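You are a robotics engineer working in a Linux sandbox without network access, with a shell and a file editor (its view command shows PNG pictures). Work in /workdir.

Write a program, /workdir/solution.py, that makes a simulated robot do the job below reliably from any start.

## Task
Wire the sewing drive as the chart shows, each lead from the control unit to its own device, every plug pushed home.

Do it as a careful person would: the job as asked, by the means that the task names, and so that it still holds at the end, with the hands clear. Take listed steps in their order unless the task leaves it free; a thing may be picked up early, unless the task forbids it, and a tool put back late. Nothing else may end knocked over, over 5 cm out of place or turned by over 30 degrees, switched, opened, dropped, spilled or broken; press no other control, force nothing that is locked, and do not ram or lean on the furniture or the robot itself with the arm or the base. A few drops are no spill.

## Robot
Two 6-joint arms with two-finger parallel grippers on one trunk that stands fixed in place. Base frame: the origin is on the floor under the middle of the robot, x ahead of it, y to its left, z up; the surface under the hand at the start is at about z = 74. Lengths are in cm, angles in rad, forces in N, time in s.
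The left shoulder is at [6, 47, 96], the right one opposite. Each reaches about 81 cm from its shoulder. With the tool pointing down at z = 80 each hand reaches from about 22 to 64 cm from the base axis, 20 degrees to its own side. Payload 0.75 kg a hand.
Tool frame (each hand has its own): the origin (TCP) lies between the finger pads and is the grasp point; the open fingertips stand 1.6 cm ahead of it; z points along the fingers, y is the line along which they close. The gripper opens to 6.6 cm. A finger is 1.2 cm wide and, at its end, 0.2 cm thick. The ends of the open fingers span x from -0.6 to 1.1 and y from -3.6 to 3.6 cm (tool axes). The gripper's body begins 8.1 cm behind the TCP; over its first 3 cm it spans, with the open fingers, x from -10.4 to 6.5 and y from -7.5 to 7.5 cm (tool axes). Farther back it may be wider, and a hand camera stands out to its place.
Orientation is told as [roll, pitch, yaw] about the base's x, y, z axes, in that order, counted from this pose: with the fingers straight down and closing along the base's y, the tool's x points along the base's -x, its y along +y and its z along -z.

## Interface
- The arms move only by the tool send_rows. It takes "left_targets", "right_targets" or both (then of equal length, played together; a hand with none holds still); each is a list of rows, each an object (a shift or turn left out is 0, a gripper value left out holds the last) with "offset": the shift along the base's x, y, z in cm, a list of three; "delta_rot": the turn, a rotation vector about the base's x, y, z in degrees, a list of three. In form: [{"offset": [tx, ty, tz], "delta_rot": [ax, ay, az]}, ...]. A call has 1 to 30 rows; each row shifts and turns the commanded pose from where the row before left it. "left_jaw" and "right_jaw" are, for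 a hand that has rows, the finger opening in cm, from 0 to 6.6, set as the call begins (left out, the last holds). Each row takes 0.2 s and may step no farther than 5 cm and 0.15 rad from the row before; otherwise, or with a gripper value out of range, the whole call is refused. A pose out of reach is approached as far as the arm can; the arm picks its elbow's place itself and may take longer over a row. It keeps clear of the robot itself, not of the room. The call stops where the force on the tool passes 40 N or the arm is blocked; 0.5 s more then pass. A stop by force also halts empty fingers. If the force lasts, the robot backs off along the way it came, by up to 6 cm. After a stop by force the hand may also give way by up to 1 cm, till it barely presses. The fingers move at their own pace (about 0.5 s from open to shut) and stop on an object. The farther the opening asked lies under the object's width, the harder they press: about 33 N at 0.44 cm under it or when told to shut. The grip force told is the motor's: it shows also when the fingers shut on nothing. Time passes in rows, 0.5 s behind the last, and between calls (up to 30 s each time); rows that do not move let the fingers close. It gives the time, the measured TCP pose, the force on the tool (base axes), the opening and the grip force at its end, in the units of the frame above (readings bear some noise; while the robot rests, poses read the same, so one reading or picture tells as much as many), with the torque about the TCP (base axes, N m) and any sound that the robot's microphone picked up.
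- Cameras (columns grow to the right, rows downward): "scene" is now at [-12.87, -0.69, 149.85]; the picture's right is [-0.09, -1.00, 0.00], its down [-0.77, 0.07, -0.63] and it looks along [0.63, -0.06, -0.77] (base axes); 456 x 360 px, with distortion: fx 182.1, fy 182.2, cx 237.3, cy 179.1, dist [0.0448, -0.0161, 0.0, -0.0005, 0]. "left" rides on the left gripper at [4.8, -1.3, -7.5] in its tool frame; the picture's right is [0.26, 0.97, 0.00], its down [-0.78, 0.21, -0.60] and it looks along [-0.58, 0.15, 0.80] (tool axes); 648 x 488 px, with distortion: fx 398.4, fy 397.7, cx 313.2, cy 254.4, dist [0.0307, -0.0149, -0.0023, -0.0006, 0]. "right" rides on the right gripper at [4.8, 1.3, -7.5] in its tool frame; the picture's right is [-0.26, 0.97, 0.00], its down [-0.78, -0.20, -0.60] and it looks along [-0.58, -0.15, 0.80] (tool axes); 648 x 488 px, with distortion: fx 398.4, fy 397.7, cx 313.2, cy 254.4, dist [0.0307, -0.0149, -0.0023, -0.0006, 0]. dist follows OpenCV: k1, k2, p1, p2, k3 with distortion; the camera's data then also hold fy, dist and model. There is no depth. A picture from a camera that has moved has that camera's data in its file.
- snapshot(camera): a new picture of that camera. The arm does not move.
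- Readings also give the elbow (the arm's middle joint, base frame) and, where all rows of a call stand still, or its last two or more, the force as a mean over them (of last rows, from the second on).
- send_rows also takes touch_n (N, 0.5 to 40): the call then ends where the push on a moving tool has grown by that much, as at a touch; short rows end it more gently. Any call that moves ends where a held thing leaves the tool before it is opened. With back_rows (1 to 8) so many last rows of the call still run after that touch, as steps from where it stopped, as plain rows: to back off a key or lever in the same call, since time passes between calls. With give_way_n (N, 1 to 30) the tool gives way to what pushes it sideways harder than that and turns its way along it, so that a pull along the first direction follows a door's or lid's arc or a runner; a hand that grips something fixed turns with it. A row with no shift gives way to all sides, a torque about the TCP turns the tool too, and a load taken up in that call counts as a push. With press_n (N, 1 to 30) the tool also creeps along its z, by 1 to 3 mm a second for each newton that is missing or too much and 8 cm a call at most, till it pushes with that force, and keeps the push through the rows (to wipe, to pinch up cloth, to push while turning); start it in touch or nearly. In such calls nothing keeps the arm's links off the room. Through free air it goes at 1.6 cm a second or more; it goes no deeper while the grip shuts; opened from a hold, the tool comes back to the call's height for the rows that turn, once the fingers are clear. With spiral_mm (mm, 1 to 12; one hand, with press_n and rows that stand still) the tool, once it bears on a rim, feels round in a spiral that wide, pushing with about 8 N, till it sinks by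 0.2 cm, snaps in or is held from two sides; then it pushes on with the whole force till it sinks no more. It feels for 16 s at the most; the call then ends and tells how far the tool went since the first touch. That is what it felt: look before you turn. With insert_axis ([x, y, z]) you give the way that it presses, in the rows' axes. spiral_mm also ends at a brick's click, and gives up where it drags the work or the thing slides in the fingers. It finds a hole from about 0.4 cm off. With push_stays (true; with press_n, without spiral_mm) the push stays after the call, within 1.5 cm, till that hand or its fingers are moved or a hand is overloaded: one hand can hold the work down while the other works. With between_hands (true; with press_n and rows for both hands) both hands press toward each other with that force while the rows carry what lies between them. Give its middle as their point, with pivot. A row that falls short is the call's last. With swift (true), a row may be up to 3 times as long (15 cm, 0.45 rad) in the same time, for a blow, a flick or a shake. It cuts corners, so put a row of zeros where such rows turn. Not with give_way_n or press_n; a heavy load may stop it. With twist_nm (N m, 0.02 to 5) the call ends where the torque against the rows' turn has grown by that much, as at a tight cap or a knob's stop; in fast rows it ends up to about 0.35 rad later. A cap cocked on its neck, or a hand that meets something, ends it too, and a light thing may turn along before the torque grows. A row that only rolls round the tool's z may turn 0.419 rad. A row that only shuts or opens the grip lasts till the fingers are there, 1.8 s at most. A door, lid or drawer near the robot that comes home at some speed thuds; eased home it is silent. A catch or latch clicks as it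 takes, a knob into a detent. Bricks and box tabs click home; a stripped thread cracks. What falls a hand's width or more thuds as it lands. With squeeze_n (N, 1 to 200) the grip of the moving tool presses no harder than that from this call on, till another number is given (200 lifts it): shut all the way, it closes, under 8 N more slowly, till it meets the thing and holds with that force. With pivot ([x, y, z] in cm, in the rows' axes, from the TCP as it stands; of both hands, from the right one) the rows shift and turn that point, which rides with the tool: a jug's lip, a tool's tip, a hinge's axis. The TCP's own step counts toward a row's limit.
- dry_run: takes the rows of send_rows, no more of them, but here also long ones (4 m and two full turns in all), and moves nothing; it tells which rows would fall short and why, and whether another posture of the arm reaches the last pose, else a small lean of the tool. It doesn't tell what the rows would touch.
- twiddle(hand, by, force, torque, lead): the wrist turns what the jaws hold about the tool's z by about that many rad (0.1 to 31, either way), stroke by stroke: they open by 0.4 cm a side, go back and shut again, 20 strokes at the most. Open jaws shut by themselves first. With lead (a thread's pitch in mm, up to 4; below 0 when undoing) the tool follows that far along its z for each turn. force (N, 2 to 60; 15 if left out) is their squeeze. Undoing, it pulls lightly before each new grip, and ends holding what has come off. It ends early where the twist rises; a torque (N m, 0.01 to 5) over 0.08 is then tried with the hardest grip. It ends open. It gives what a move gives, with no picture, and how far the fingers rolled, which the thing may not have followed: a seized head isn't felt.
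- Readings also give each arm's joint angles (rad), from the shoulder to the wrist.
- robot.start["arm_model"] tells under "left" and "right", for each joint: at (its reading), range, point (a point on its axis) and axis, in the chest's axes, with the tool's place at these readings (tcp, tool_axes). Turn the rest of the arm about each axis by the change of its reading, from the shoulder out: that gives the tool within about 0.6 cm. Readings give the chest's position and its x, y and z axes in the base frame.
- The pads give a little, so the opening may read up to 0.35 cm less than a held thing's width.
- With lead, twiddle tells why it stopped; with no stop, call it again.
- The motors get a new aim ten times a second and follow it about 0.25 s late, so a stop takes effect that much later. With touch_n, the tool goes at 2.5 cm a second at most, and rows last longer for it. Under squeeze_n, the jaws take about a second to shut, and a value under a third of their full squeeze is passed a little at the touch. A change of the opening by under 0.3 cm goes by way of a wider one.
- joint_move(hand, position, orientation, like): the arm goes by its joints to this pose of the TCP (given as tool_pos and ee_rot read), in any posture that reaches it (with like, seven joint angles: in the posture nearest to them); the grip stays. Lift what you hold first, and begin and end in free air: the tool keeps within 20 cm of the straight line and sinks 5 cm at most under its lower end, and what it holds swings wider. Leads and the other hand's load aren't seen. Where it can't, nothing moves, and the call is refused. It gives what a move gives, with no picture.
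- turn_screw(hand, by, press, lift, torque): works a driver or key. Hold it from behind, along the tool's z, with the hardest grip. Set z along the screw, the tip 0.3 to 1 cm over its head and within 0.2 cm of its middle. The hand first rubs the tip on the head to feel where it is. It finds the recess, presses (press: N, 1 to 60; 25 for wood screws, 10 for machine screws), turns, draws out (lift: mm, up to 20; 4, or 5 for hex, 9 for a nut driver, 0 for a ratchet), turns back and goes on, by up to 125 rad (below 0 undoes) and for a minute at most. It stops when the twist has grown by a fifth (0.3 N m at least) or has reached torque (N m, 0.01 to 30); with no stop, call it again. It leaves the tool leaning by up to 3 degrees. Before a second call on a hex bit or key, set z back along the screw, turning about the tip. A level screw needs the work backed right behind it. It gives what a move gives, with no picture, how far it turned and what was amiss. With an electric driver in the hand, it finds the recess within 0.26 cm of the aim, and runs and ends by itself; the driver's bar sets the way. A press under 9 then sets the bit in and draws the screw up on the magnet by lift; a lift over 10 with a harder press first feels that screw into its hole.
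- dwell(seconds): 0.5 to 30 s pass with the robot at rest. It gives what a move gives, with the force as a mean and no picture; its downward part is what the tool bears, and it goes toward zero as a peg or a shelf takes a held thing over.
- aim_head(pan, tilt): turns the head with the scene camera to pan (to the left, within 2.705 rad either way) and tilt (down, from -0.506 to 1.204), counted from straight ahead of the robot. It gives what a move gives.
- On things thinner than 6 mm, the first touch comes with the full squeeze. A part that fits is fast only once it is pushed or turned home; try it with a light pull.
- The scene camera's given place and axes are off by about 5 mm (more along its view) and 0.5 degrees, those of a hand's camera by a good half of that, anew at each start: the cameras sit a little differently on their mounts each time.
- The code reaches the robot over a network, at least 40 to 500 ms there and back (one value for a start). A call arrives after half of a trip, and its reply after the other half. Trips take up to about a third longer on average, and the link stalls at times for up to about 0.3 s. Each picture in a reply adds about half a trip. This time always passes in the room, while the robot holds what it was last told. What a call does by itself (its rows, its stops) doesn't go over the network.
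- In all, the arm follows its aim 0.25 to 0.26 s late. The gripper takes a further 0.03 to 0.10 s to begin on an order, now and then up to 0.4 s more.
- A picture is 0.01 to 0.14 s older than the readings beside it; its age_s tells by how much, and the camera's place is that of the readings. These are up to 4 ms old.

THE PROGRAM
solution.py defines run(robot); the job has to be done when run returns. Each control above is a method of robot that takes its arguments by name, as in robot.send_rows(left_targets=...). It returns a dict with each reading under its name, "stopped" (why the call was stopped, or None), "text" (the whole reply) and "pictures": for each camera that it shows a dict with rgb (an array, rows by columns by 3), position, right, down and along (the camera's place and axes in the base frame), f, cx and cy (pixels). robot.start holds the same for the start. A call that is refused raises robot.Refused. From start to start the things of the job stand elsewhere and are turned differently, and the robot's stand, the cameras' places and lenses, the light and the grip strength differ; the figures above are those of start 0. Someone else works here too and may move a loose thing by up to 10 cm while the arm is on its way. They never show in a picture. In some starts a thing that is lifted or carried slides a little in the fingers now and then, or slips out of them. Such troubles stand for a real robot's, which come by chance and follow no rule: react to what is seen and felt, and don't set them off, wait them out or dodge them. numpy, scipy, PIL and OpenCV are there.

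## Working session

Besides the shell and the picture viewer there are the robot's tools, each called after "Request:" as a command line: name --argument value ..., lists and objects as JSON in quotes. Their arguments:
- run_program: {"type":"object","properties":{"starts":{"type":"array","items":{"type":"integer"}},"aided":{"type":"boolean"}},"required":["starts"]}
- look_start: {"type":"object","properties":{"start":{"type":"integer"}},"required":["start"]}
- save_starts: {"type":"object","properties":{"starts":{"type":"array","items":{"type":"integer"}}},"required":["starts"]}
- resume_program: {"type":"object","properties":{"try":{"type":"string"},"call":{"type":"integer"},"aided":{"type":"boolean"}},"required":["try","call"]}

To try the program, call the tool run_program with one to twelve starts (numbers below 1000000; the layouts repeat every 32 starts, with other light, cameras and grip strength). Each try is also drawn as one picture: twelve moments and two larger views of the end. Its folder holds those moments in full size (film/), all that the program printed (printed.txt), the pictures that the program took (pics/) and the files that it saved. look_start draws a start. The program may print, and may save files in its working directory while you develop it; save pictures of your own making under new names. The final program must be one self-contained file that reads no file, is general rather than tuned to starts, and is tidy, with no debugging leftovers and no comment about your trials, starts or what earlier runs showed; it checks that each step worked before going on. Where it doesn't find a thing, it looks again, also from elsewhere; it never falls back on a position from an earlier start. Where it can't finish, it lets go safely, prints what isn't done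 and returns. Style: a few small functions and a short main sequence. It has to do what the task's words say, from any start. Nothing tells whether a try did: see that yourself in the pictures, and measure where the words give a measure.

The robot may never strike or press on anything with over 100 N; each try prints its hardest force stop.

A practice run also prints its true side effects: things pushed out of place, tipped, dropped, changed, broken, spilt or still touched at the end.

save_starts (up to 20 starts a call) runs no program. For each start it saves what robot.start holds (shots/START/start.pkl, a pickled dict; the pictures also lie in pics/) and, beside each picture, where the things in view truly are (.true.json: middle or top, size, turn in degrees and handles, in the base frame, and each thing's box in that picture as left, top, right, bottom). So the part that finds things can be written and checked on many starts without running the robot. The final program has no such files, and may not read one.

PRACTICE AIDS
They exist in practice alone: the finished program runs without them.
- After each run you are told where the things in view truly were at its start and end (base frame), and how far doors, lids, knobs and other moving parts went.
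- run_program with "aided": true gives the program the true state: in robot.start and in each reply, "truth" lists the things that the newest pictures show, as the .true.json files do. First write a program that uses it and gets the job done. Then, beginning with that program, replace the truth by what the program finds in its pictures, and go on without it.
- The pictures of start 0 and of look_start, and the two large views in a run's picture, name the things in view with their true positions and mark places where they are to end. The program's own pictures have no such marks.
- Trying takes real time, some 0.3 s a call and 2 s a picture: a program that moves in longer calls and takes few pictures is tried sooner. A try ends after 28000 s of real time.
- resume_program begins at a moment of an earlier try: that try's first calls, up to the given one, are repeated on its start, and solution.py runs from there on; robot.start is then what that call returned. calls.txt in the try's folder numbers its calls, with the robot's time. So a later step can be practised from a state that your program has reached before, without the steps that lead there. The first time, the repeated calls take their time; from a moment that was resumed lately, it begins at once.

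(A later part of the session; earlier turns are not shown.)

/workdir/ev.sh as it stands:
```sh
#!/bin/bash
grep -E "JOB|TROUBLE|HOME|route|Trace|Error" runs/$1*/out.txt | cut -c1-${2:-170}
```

View /workdir/start0/pics/000_scene.png

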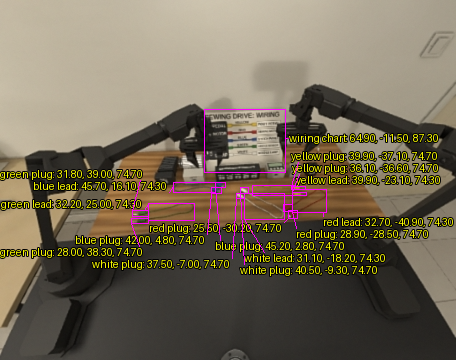

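View /workdir/runs/015_start5/film.png

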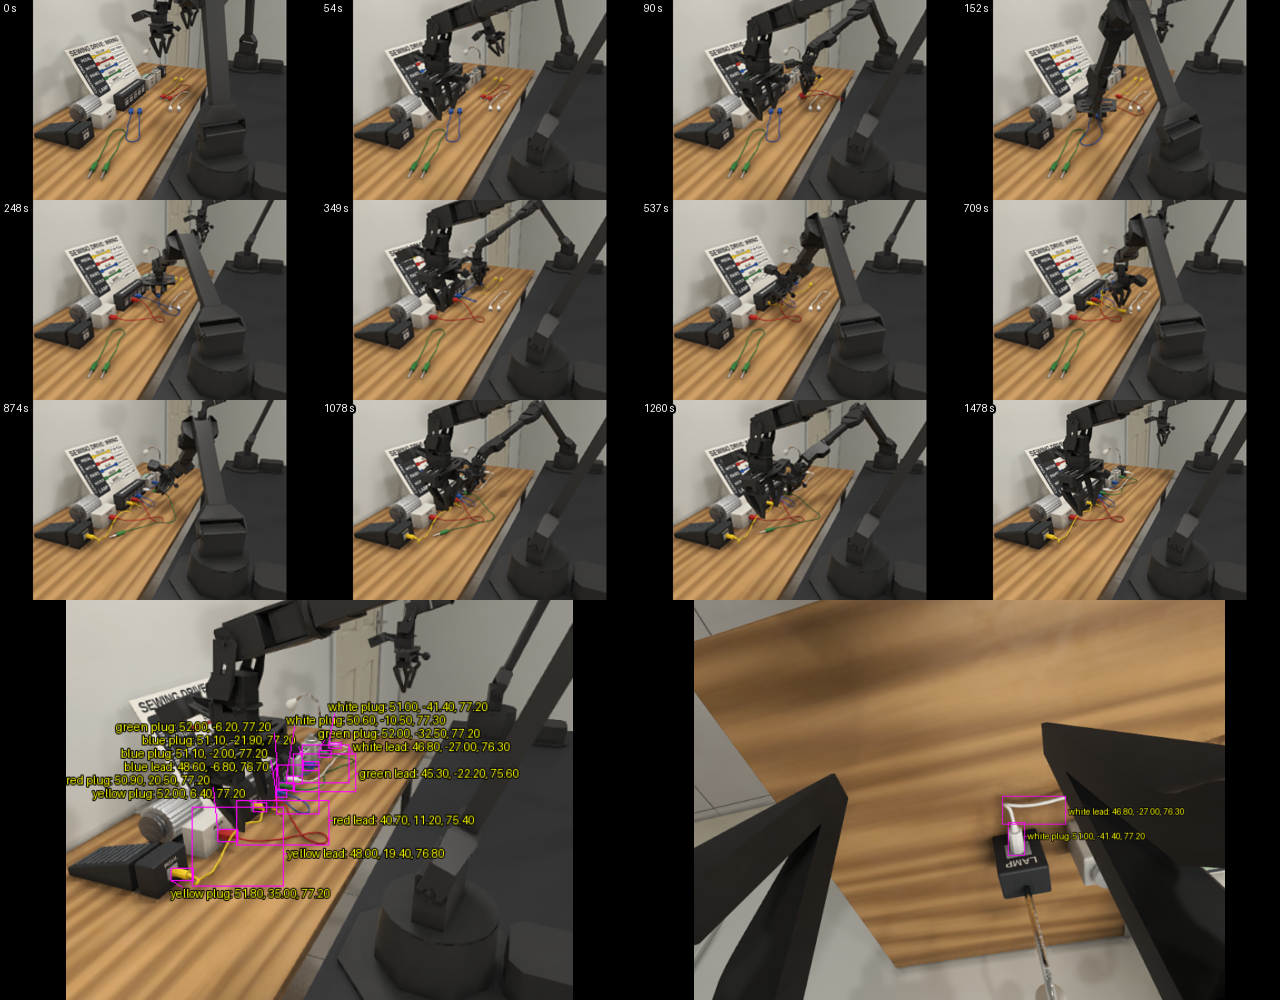

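```bash
cd /workdir && ./ev.sh 015_start8 190; cat runs/018_start8/out.txt | grep -v look | cut -c1-150 | tail -90
```

```text
39 JOB left blue cost 25.8 grasp 24.6 -0.10 pitch 35  lean 0.0 crossed  from (-6.4 12.0 0.7 yaw -90) to 0.00
86 HOME blue 0.00
92 JOB right yellow cost 27.7 grasp 19.4 -0.10 pitch 35  lean 0.0   from (-6.4 -20.7 0.8 yaw -60) to (-13.5 8.9 0.8 yaw 59)
107 JOB left yellow cost 20.4 grasp 20.4 -0.10 pitch 20  lean -0.0 crossed  from (-10.6 8.4 0.8 yaw 119) to 8.40
140 HOME yellow 8.40
146 JOB left blue cost 27.3 grasp 18.0 -0.10 pitch 20  lean 0.0 crossed  from (-2.5 13.1 0.7 yaw -19) to (-18.0 -13.1 0.7 yaw -59)
161 JOB right blue cost 11.2 grasp 7.6 -0.10 pitch 10  lean 0.0   from (-17.8 -13.5 0.7 yaw -90) to -20.00
189 HOME blue -20.00
193 JOB right yellow cost 18.9 grasp 9.8 -0.55 pitch 20 back lean 0.0 crossed  from (-5.4 -23.1 0.8 yaw -80) to (-19.5 0.9 0.8 yaw -120)
201 TROUBLE the right arm fell short: stopped in row 10 (right hand): the force on the tool passed its limit at 40 N (the readings are from after the stop); the commanded pose is now the mea
209 JOB right yellow cost 18.0 grasp 9.6 -0.10 pitch 28 back lean 0.2 crossed  from (-5.7 -21.0 0.8 yaw -80) to (-18.0 0.9 0.8 yaw -150)
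218 TROUBLE the right arm fell short: stopped in row 9 (right hand): the force on the tool passed its limit at 40 N (the readings are from after the stop); the commanded pose is now the meas
226 JOB right yellow cost 15.0 grasp 6.6 3.00 pitch 20 back lean 0.0   from (-5.5 -19.6 0.8 yaw -80) to (-18.0 0.9 0.8 yaw -150)
242 JOB left yellow cost 9.4 grasp 9.4 -0.95 pitch 0  lean 0.0 crossed  from (-17.7 0.3 0.8 yaw -170) to 37.00
313 TROUBLE the left arm fell short: stopped in row 5 (left hand): the force on the tool passed its limit at 40 N (the readings are from after the stop); the commanded pose is now the measur
321 JOB left yellow cost 10.6 grasp 10.6 -0.10 pitch 0  lean -0.0   from (-2.3 37.1 3.1 yaw 0) to 37.00
323 TROUBLE the yellow plug is no longer where it was seen
331 JOB left yellow cost 12.8 grasp 12.4 0.35 pitch 10  lean -0.0   from (-2.7 37.1 2.9 yaw 0) to 37.00
333 TROUBLE the yellow plug is no longer where it was seen
341 JOB left yellow cost 16.3 grasp 16.3 -0.55 pitch 0  lean -0.0   from (-2.3 37.0 3.0 yaw 1) to 37.00
343 TROUBLE the yellow plug is no longer where it was seen
351 JOB left yellow cost 19.7 grasp 19.3 -0.10 pitch 10  lean -0.0   from (-2.3 37.0 3.1 yaw 0) to 37.00
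384 HOME yellow 37.00
394 JOB left green cost 16.2 grasp 10.2 -0.10 pitch 35  lean -0.0 crossed  from (-9.9 48.0 0.8 yaw 119) to -4.20
485 HOME green -4.20
489 JOB left red cost 15.4 grasp 15.4 0.35 pitch 10  lean 0.0   from (-14.7 -4.5 0.7 yaw -80) to 22.50
496 TROUBLE the fingers did not close on the red plug alone
507 JOB left green cost 15.2 grasp 6.1 -0.10 pitch 20  lean -0.0 crossed  from (-17.2 32.1 0.8 yaw 100) to (-21.0 2.9 0.8 yaw 90)
521 JOB right green cost 3.7 grasp 3.5 -0.10 pitch 0  lean -0.0 crossed  from (-23.2 0.6 0.8 yaw 160) to -30.50
554 HOME green -30.50
557 JOB left red cost 12.9 grasp 12.9 -0.10 pitch 0  lean -0.0 crossed  from (-13.9 0.3 0.7 yaw 109) to 22.50
622 HOME red 22.50
625 JOB right white cost 18.3 grasp 17.6 -0.95 pitch 20  lean -0.0   from (-15.6 -5.1 0.8 yaw 50) to -8.40
652 HOME white -8.40
654 JOB right white cost 4.7 grasp 4.1 -0.10 pitch 28  lean -0.0   from (-7.6 -2.2 0.8 yaw 70) to -39.50
682 HOME white -39.50
685 JOB left red cost 15.0 grasp 15.0 -0.95 pitch 40  lean 0.0 crossed  from (-3.6 6.2 0.7 yaw -19) to 4.20
689 TROUBLE the left arm fell short: stopped in row 1 (left hand): the force on the tool passed its limit at 43 N (the readings are from after the stop); the commanded pose is now the measur
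694 JOB left red cost 19.9 grasp 19.9 -0.95 pitch 40  lean 0.0 crossed  from (-3.6 6.2 0.7 yaw -19) to 4.20
698 TROUBLE the left arm fell short: stopped in row 1 (left hand): the force on the tool passed its limit at 40 N (the readings are from after the stop); the commanded pose is now the measur
703 JOB left red cost 21.9 grasp 21.8 -0.95 pitch 35  lean 0.0 crossed  from (-3.7 6.2 0.7 yaw -19) to 4.20
749 TROUBLE the left arm fell short: stopped in row 5 (left hand): the held thing left the tool; the commanded pose is now the measured one
754 JOB left red cost 7.8 grasp 7.4 -0.55 pitch 28  lean 0.0   from (-1.5 4.4 0.7 yaw 0) to 4.20
756 TROUBLE the red plug is no longer where it was seen
764 JOB left red cost 6.5 grasp 6.3 -0.10 pitch 35  lean 0.0   from (-1.9 4.5 3.2 yaw -6) to 4.20
792 HOME red 4.20
811 JOB right blue cost 6.3 grasp 6.3 -0.10 pitch 10  lean 0.0 crossed  from (-4.0 -19.9 0.7 yaw -29) to -20.00
840 HOME blue -20.00
91   drive 8 [ -2.84  -1.57   0.24 -10.2   -7.46   5.24] [-14.1  10.1   4.1] None False
92   drive 8 [ -2.84  -1.61   0.25 -10.33  -7.36   5.2 ] [-18.7  17.5   3.8] None False
93   drive 10 [ -2.83  -1.74   0.27 -10.81  -7.42   5.71] [-15.3   9.3   4.8] None False
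94   drive 12 [ -2.82  -1.79   0.26 -10.79  -7.43   5.87] [-24.8  20.6   5. ] None False
95   drive 14 [ -2.79  -1.85   0.24 -10.93  -7.62   6.17] [-22.4  16.4   4. ] None False
96   drive 16 [ -2.78  -1.89   0.23 -11.11  -7.84   6.61] [-24.8  17.6   4.7] None False
97   drive 18 [ -2.78  -1.93   0.21 -11.3   -8.     7.  ] [-27.2  18.6   5.1] None False
98   drive 20 [ -2.77  -2.03   0.16 -11.07  -8.2    7.27] [-30.9  21.9   3.6] None False
99   drive 22 [ -2.75  -2.12   0.17 -11.22  -8.48   7.7 ] [-31.1  21.2   4.3] None False
100   drive 24 [ -2.73  -2.16   0.15 -11.3   -8.94   8.34] [-29.6  16.7   3. ] None False
101   drive 26 [ -2.82  -2.23   0.09 -11.33  -8.83   8.35] [ 0.1 -0.7 -0.6] stopped in row 1 (left hand): the arm was blocked; the commanded pose is n
102   drive 22 [ -2.71  -2.23   0.2  -11.43  -9.32   8.59] [-19.5   4.   -0.8] None False
103   drive 22 [ -2.71  -2.25   0.25 -11.33  -9.61   8.78] [-22.1   8.6  -0.6] None False
104   drive 24 [ -2.71  -2.24   0.43 -10.92  -9.92   8.88] [-28.1  16.1  -0.1] None False
105   drive 26 [ -2.79  -2.28   0.39 -10.59 -10.04   8.67] [-0.1  0.4 -1.6] stopped in row 1 (left hand): the arm was blocked; the commanded pose is n
106   drive 22 [ -2.69  -2.25   0.57 -10.05 -10.74   8.3 ] [-23.9  13.3   1.2] None False
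107   drive 22 [ -2.68  -2.28   0.65 -10.09 -10.9    8.52] [-23.4  11.7  -0.4] None False
108   drive 24 [ -2.67  -2.31   0.79 -10.12 -11.37   8.89] [-26.1   9.6   0.1] None False
109   drive 26 [ -2.74  -2.39   0.8  -10.03 -11.6    9.04] [-1.5  2.3  1.2] stopped in row 1 (left hand): the arm was blocked; the commanded pose is n
110   drive 22 [ -2.67  -2.37   0.87 -10.09 -11.93   9.04] [-23.7  13.   -1.5] None False
111   drive 24 [ -2.66  -2.36   0.98  -9.86 -12.34   9.05] [-24.2   9.1  -0.7] None False
112   drive 26 [ -2.73  -2.43   0.93  -9.95 -12.32   9.17] [-0.8  2.2 -0.9] stopped in row 1 (left hand): the arm was blocked; the commanded pose is n
113   drive 22 [ -2.65  -2.35   1.05  -9.32 -13.01   8.87] [-24.7  12.4  -1.5] None False
114   drive 24 [ -2.63  -2.31   1.13  -9.09 -13.48   8.81] [-24.2   7.9  -0.7] None False
115   drive 26 [ -2.72  -2.38   1.18  -8.6  -13.98   8.66] [-2.7  2.4 -0.7] stopped in row 1 (left hand): the arm was blocked; the commanded pose is n
116   drive 22 [ -2.61  -2.33   1.31  -8.2  -14.66   8.26] [-23.4  11.2  -1.3] None False
117   drive 22 [ -2.61  -2.36   1.43  -8.26 -15.06   8.4 ] [-22.3   8.8  -0.2] None False
[[49.2, -3.5, 78.8]]
PULL
121 hold fit True 0.86 [-0.09 -0.04 -0.01 -0.24 -3.01  0.56] vs truth [ 0.18 -0.08 -0.52] pitch -30.2 yaw 6.1 1.38
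STRIDE 0.2
122   drive 8 [ -2.68  -3.87   2.49  -9.85 -17.58   9.14] [-21.7  21.3   4. ] None False
123   drive 10 [ -2.68  -4.34   2.72 -10.41 -17.37   9.69] [-23.9  23.8   2.8] None False
124   drive 12 [ -2.58  -4.65   2.65 -10.68 -16.61  10.85] [-26.3  25.1   2. ] None False
125   drive 12 [  0.06  -3.78   3.81 -10.84 -18.15  11.81] [-12.5  15.4   3.9] None False
126   drive 12 [  0.1   -4.47   4.2  -10.77 -18.17  11.13] [-21.5  16.5   4.3] None False
127   drive 14 [  5.55  -1.09   6.18 -10.88 -20.74  15.07] [-12.1  17.    3.5] None False
128   drive 14 [ 10.53   2.5    8.04 -10.89 -23.52  18.19] [-15.9  17.8   2.9] None False
129   drive 14 [ 14.68   5.93   9.92 -10.96 -26.17  21.14] [-18.1  17.3   2.6] None False
130   drive 14 [ 17.5    7.76  12.09 -11.64 -28.72  21.99] [-20.   15.1   2.6] None False
131   drive 14 [ 19.88   9.46  13.92 -12.18 -31.12  22.92] [-21.1  14.9   3.5] None False
132   drive 14 [ 21.44  10.21  15.81 -13.22 -33.25  22.7 ] [-8.9  3.   5.3] None False
133   drive 14 [ 21.5   10.22  15.88 -13.18 -33.33  22.6 ] [-7.7  1.1  6.2] out of reach False
134   drive 10 [ 21.9   10.57  16.32 -13.45 -34.32  22.51] [-8.9 -3.3  6.1] None False
135   drive 10 [ 22.22  10.64  16.65 -13.76 -35.24  22.07] [-9.4 -2.1  6.2] None False
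136   drive 10 [ 22.47  10.69  16.77 -13.95 -36.38  21.84] [ -3.  -11.5   2.9] None False
137   drive 10 [ 22.74  10.86  17.15 -14.23 -37.09  21.64] [-9.8 -3.5  5.5] None False
138   drive 10 [ 22.84  10.84  17.32 -14.49 -37.46  21.58] [-12.9   0.1   6.2] None False
139   drive 10 [ 22.96  10.87  17.48 -14.59 -37.89  21.35] [-10.6  -1.4   8.2] None False
140   drive 10 [ 23.04  10.85  17.55 -14.79 -38.05  21.22] [-11.6  -0.8   7.1] None False
141   drive 12 [ 23.17  10.85  17.72 -15.11 -38.56  21.17] [-10.4  -1.8   7.9] None False
142   drive 12 [ 23.3   10.82  17.91 -15.39 -39.08  21.02] [-10.2  -1.7   8.6] None False
143   drive 12 [ 23.42  10.83  18.1  -15.78 -39.58  20.98] [-9.5 -2.3  7.4] None False
144   drive 12 [ 23.51  10.8   18.23 -16.14 -39.95  20.83] [-10.   -2.6   6.7] None False
145   drive 12 [ 23.63  10.77  18.35 -16.45 -40.23  20.58] [-9.7 -2.7  7.6] None False
146   drive 12 [ 23.74  10.76  18.54 -16.84 -40.61  20.41] [-10.1  -3.9   7.4] None False
147   drive 12 [ 23.84  10.74  18.68 -17.24 -40.9   20.19] [-9.9 -2.6  8.3] None False
148   drive 12 [ 23.95  10.71  18.83 -17.55 -41.24  20.06] [-8.9 -2.4  7. ] None False
149   drive 12 [ 24.03  10.74  19.   -17.87 -41.56  19.83] [-8.3 -3.3  7.3] None False
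[[75.3, 9.9, 96.8]]
PULL
152   drive 8 [ 24.19  10.81  20.51 -19.66 -41.63  19.79] [ 3.4 -1.   5. ] None False
153   drive 10 [ 23.99  10.59  22.08 -21.53 -41.81  19.93] [ 9.5 -4.7  4.7] None False
154   drive 10 [ 23.76  10.38  23.5  -23.35 -41.78  20.  ] [11.4 -5.2  5. ] None False
155   drive 10 [ 23.61  10.19  24.59 -25.01 -41.94  20.18] [12.2 -5.4  3.7] None False
156   drive 10 [ 23.58  10.1   24.48 -25.18 -41.63  20.13] [-9.1  5.5 -4.1] out of reach False
157   drive 6 [ 22.8    8.69  24.03 -25.73 -40.91  19.56] [-12.2   6.9  -6.9] None False
158   drive 6 [ 21.83   7.31  24.41 -26.32 -40.51  18.69] [ 8.9 -5.4  2.8] None False
159   drive 6 [ 20.97   5.78  23.91 -26.88 -39.77  17.91] [-11.5   8.3  -6.9] None False
160   drive 6 [ 19.84   4.16  23.37 -27.03 -38.61  16.69] [-2.4  0.8 -5.4] None False
161   drive 6 [ 19.83   4.15  23.4  -27.03 -38.61  16.69] [ 2.9 -1.7 -3.4] out of reach False
162   drive 2 [ 19.48   3.75  23.86 -27.43 -38.75  16.33] [-2.5  1.5 -2.3] None False
163   drive 2 [ 19.42   3.69  23.85 -27.42 -38.72  16.58] [-10.9   8.3  -6.4] out of reach False
164   drive -2 [ 19.5    3.79  24.24 -27.74 -39.11  16.51] [ 9.9 -8.3  3.8] None False
165   drive 0 [ 19.6    3.85  23.88 -27.68 -38.98  16.67] [ 7.5 -5.   1.1] out of reach False
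166   drive -4 [ 20.23   4.82  24.54 -27.62 -39.83  17.19] [ 8.1 -4.7  4.1] None False
167   drive -2 [ 20.29   4.81  24.09 -27.45 -39.54  17.25] [-12.1   7.2  -5.8] out of reach False
168   drive -6 [ 21.65   7.04  24.7  -26.78 -40.84  19.12] [-7.6  5.6 -3.3] None False
169   drive -4 [ 21.95   7.33  24.07 -26.27 -40.76  19.34] [ 6.1 -3.6  0.9] out of reach False
170   drive -8 [ 23.49   9.95  24.24 -24.96 -41.71  20.6 ] [ 8.7 -3.8  1.3] None False
171   drive -6 [ 24.43  11.67  24.4  -24.34 -42.41  21.69] [-2.9  2.1 -1.6] None False
172   drive -4 [ 24.61  12.04  24.55 -24.35 -42.62  21.72] [ 2.7 -2.7 -0.1] None False
173   drive -2 [ 24.64  12.06  24.58 -24.39 -42.62  21.8 ] [-4.   0.1 -1.9] out of reach False
174   drive -6 [ 25.28  13.15  24.56 -23.86 -43.28  22.23] [-15.4   4.8  -7.1] None False
175   drive -4 [ 25.7   13.74  24.53 -23.57 -43.87  22.59] [-16.4   5.   -8.1] None False
176   drive -2 [ 25.86  13.91  24.29 -23.07 -44.34  22.68] [-15.9   4.4  -8. ] None False
177   drive 0 [ 25.88  14.01  24.76 -23.11 -44.89  22.43] [ 7.8 -3.8  2.8] None False
178   drive 2 [ 25.88  13.98  25.08 -22.99 -45.46  22.18] [ 9.4 -5.4  3.8] None False
179   drive 4 [ 25.79  13.73  25.21 -23.18 -45.9   22.09] [-12.5   4.9  -5.6] None False
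181 hold fit False 0.68 [ -0.01   0.03   0.03   0.4  -13.37  -1.22] vs truth [ 1.7  -0.37  0.1 ] pitch -47.3 yaw 29.9 1.38
```

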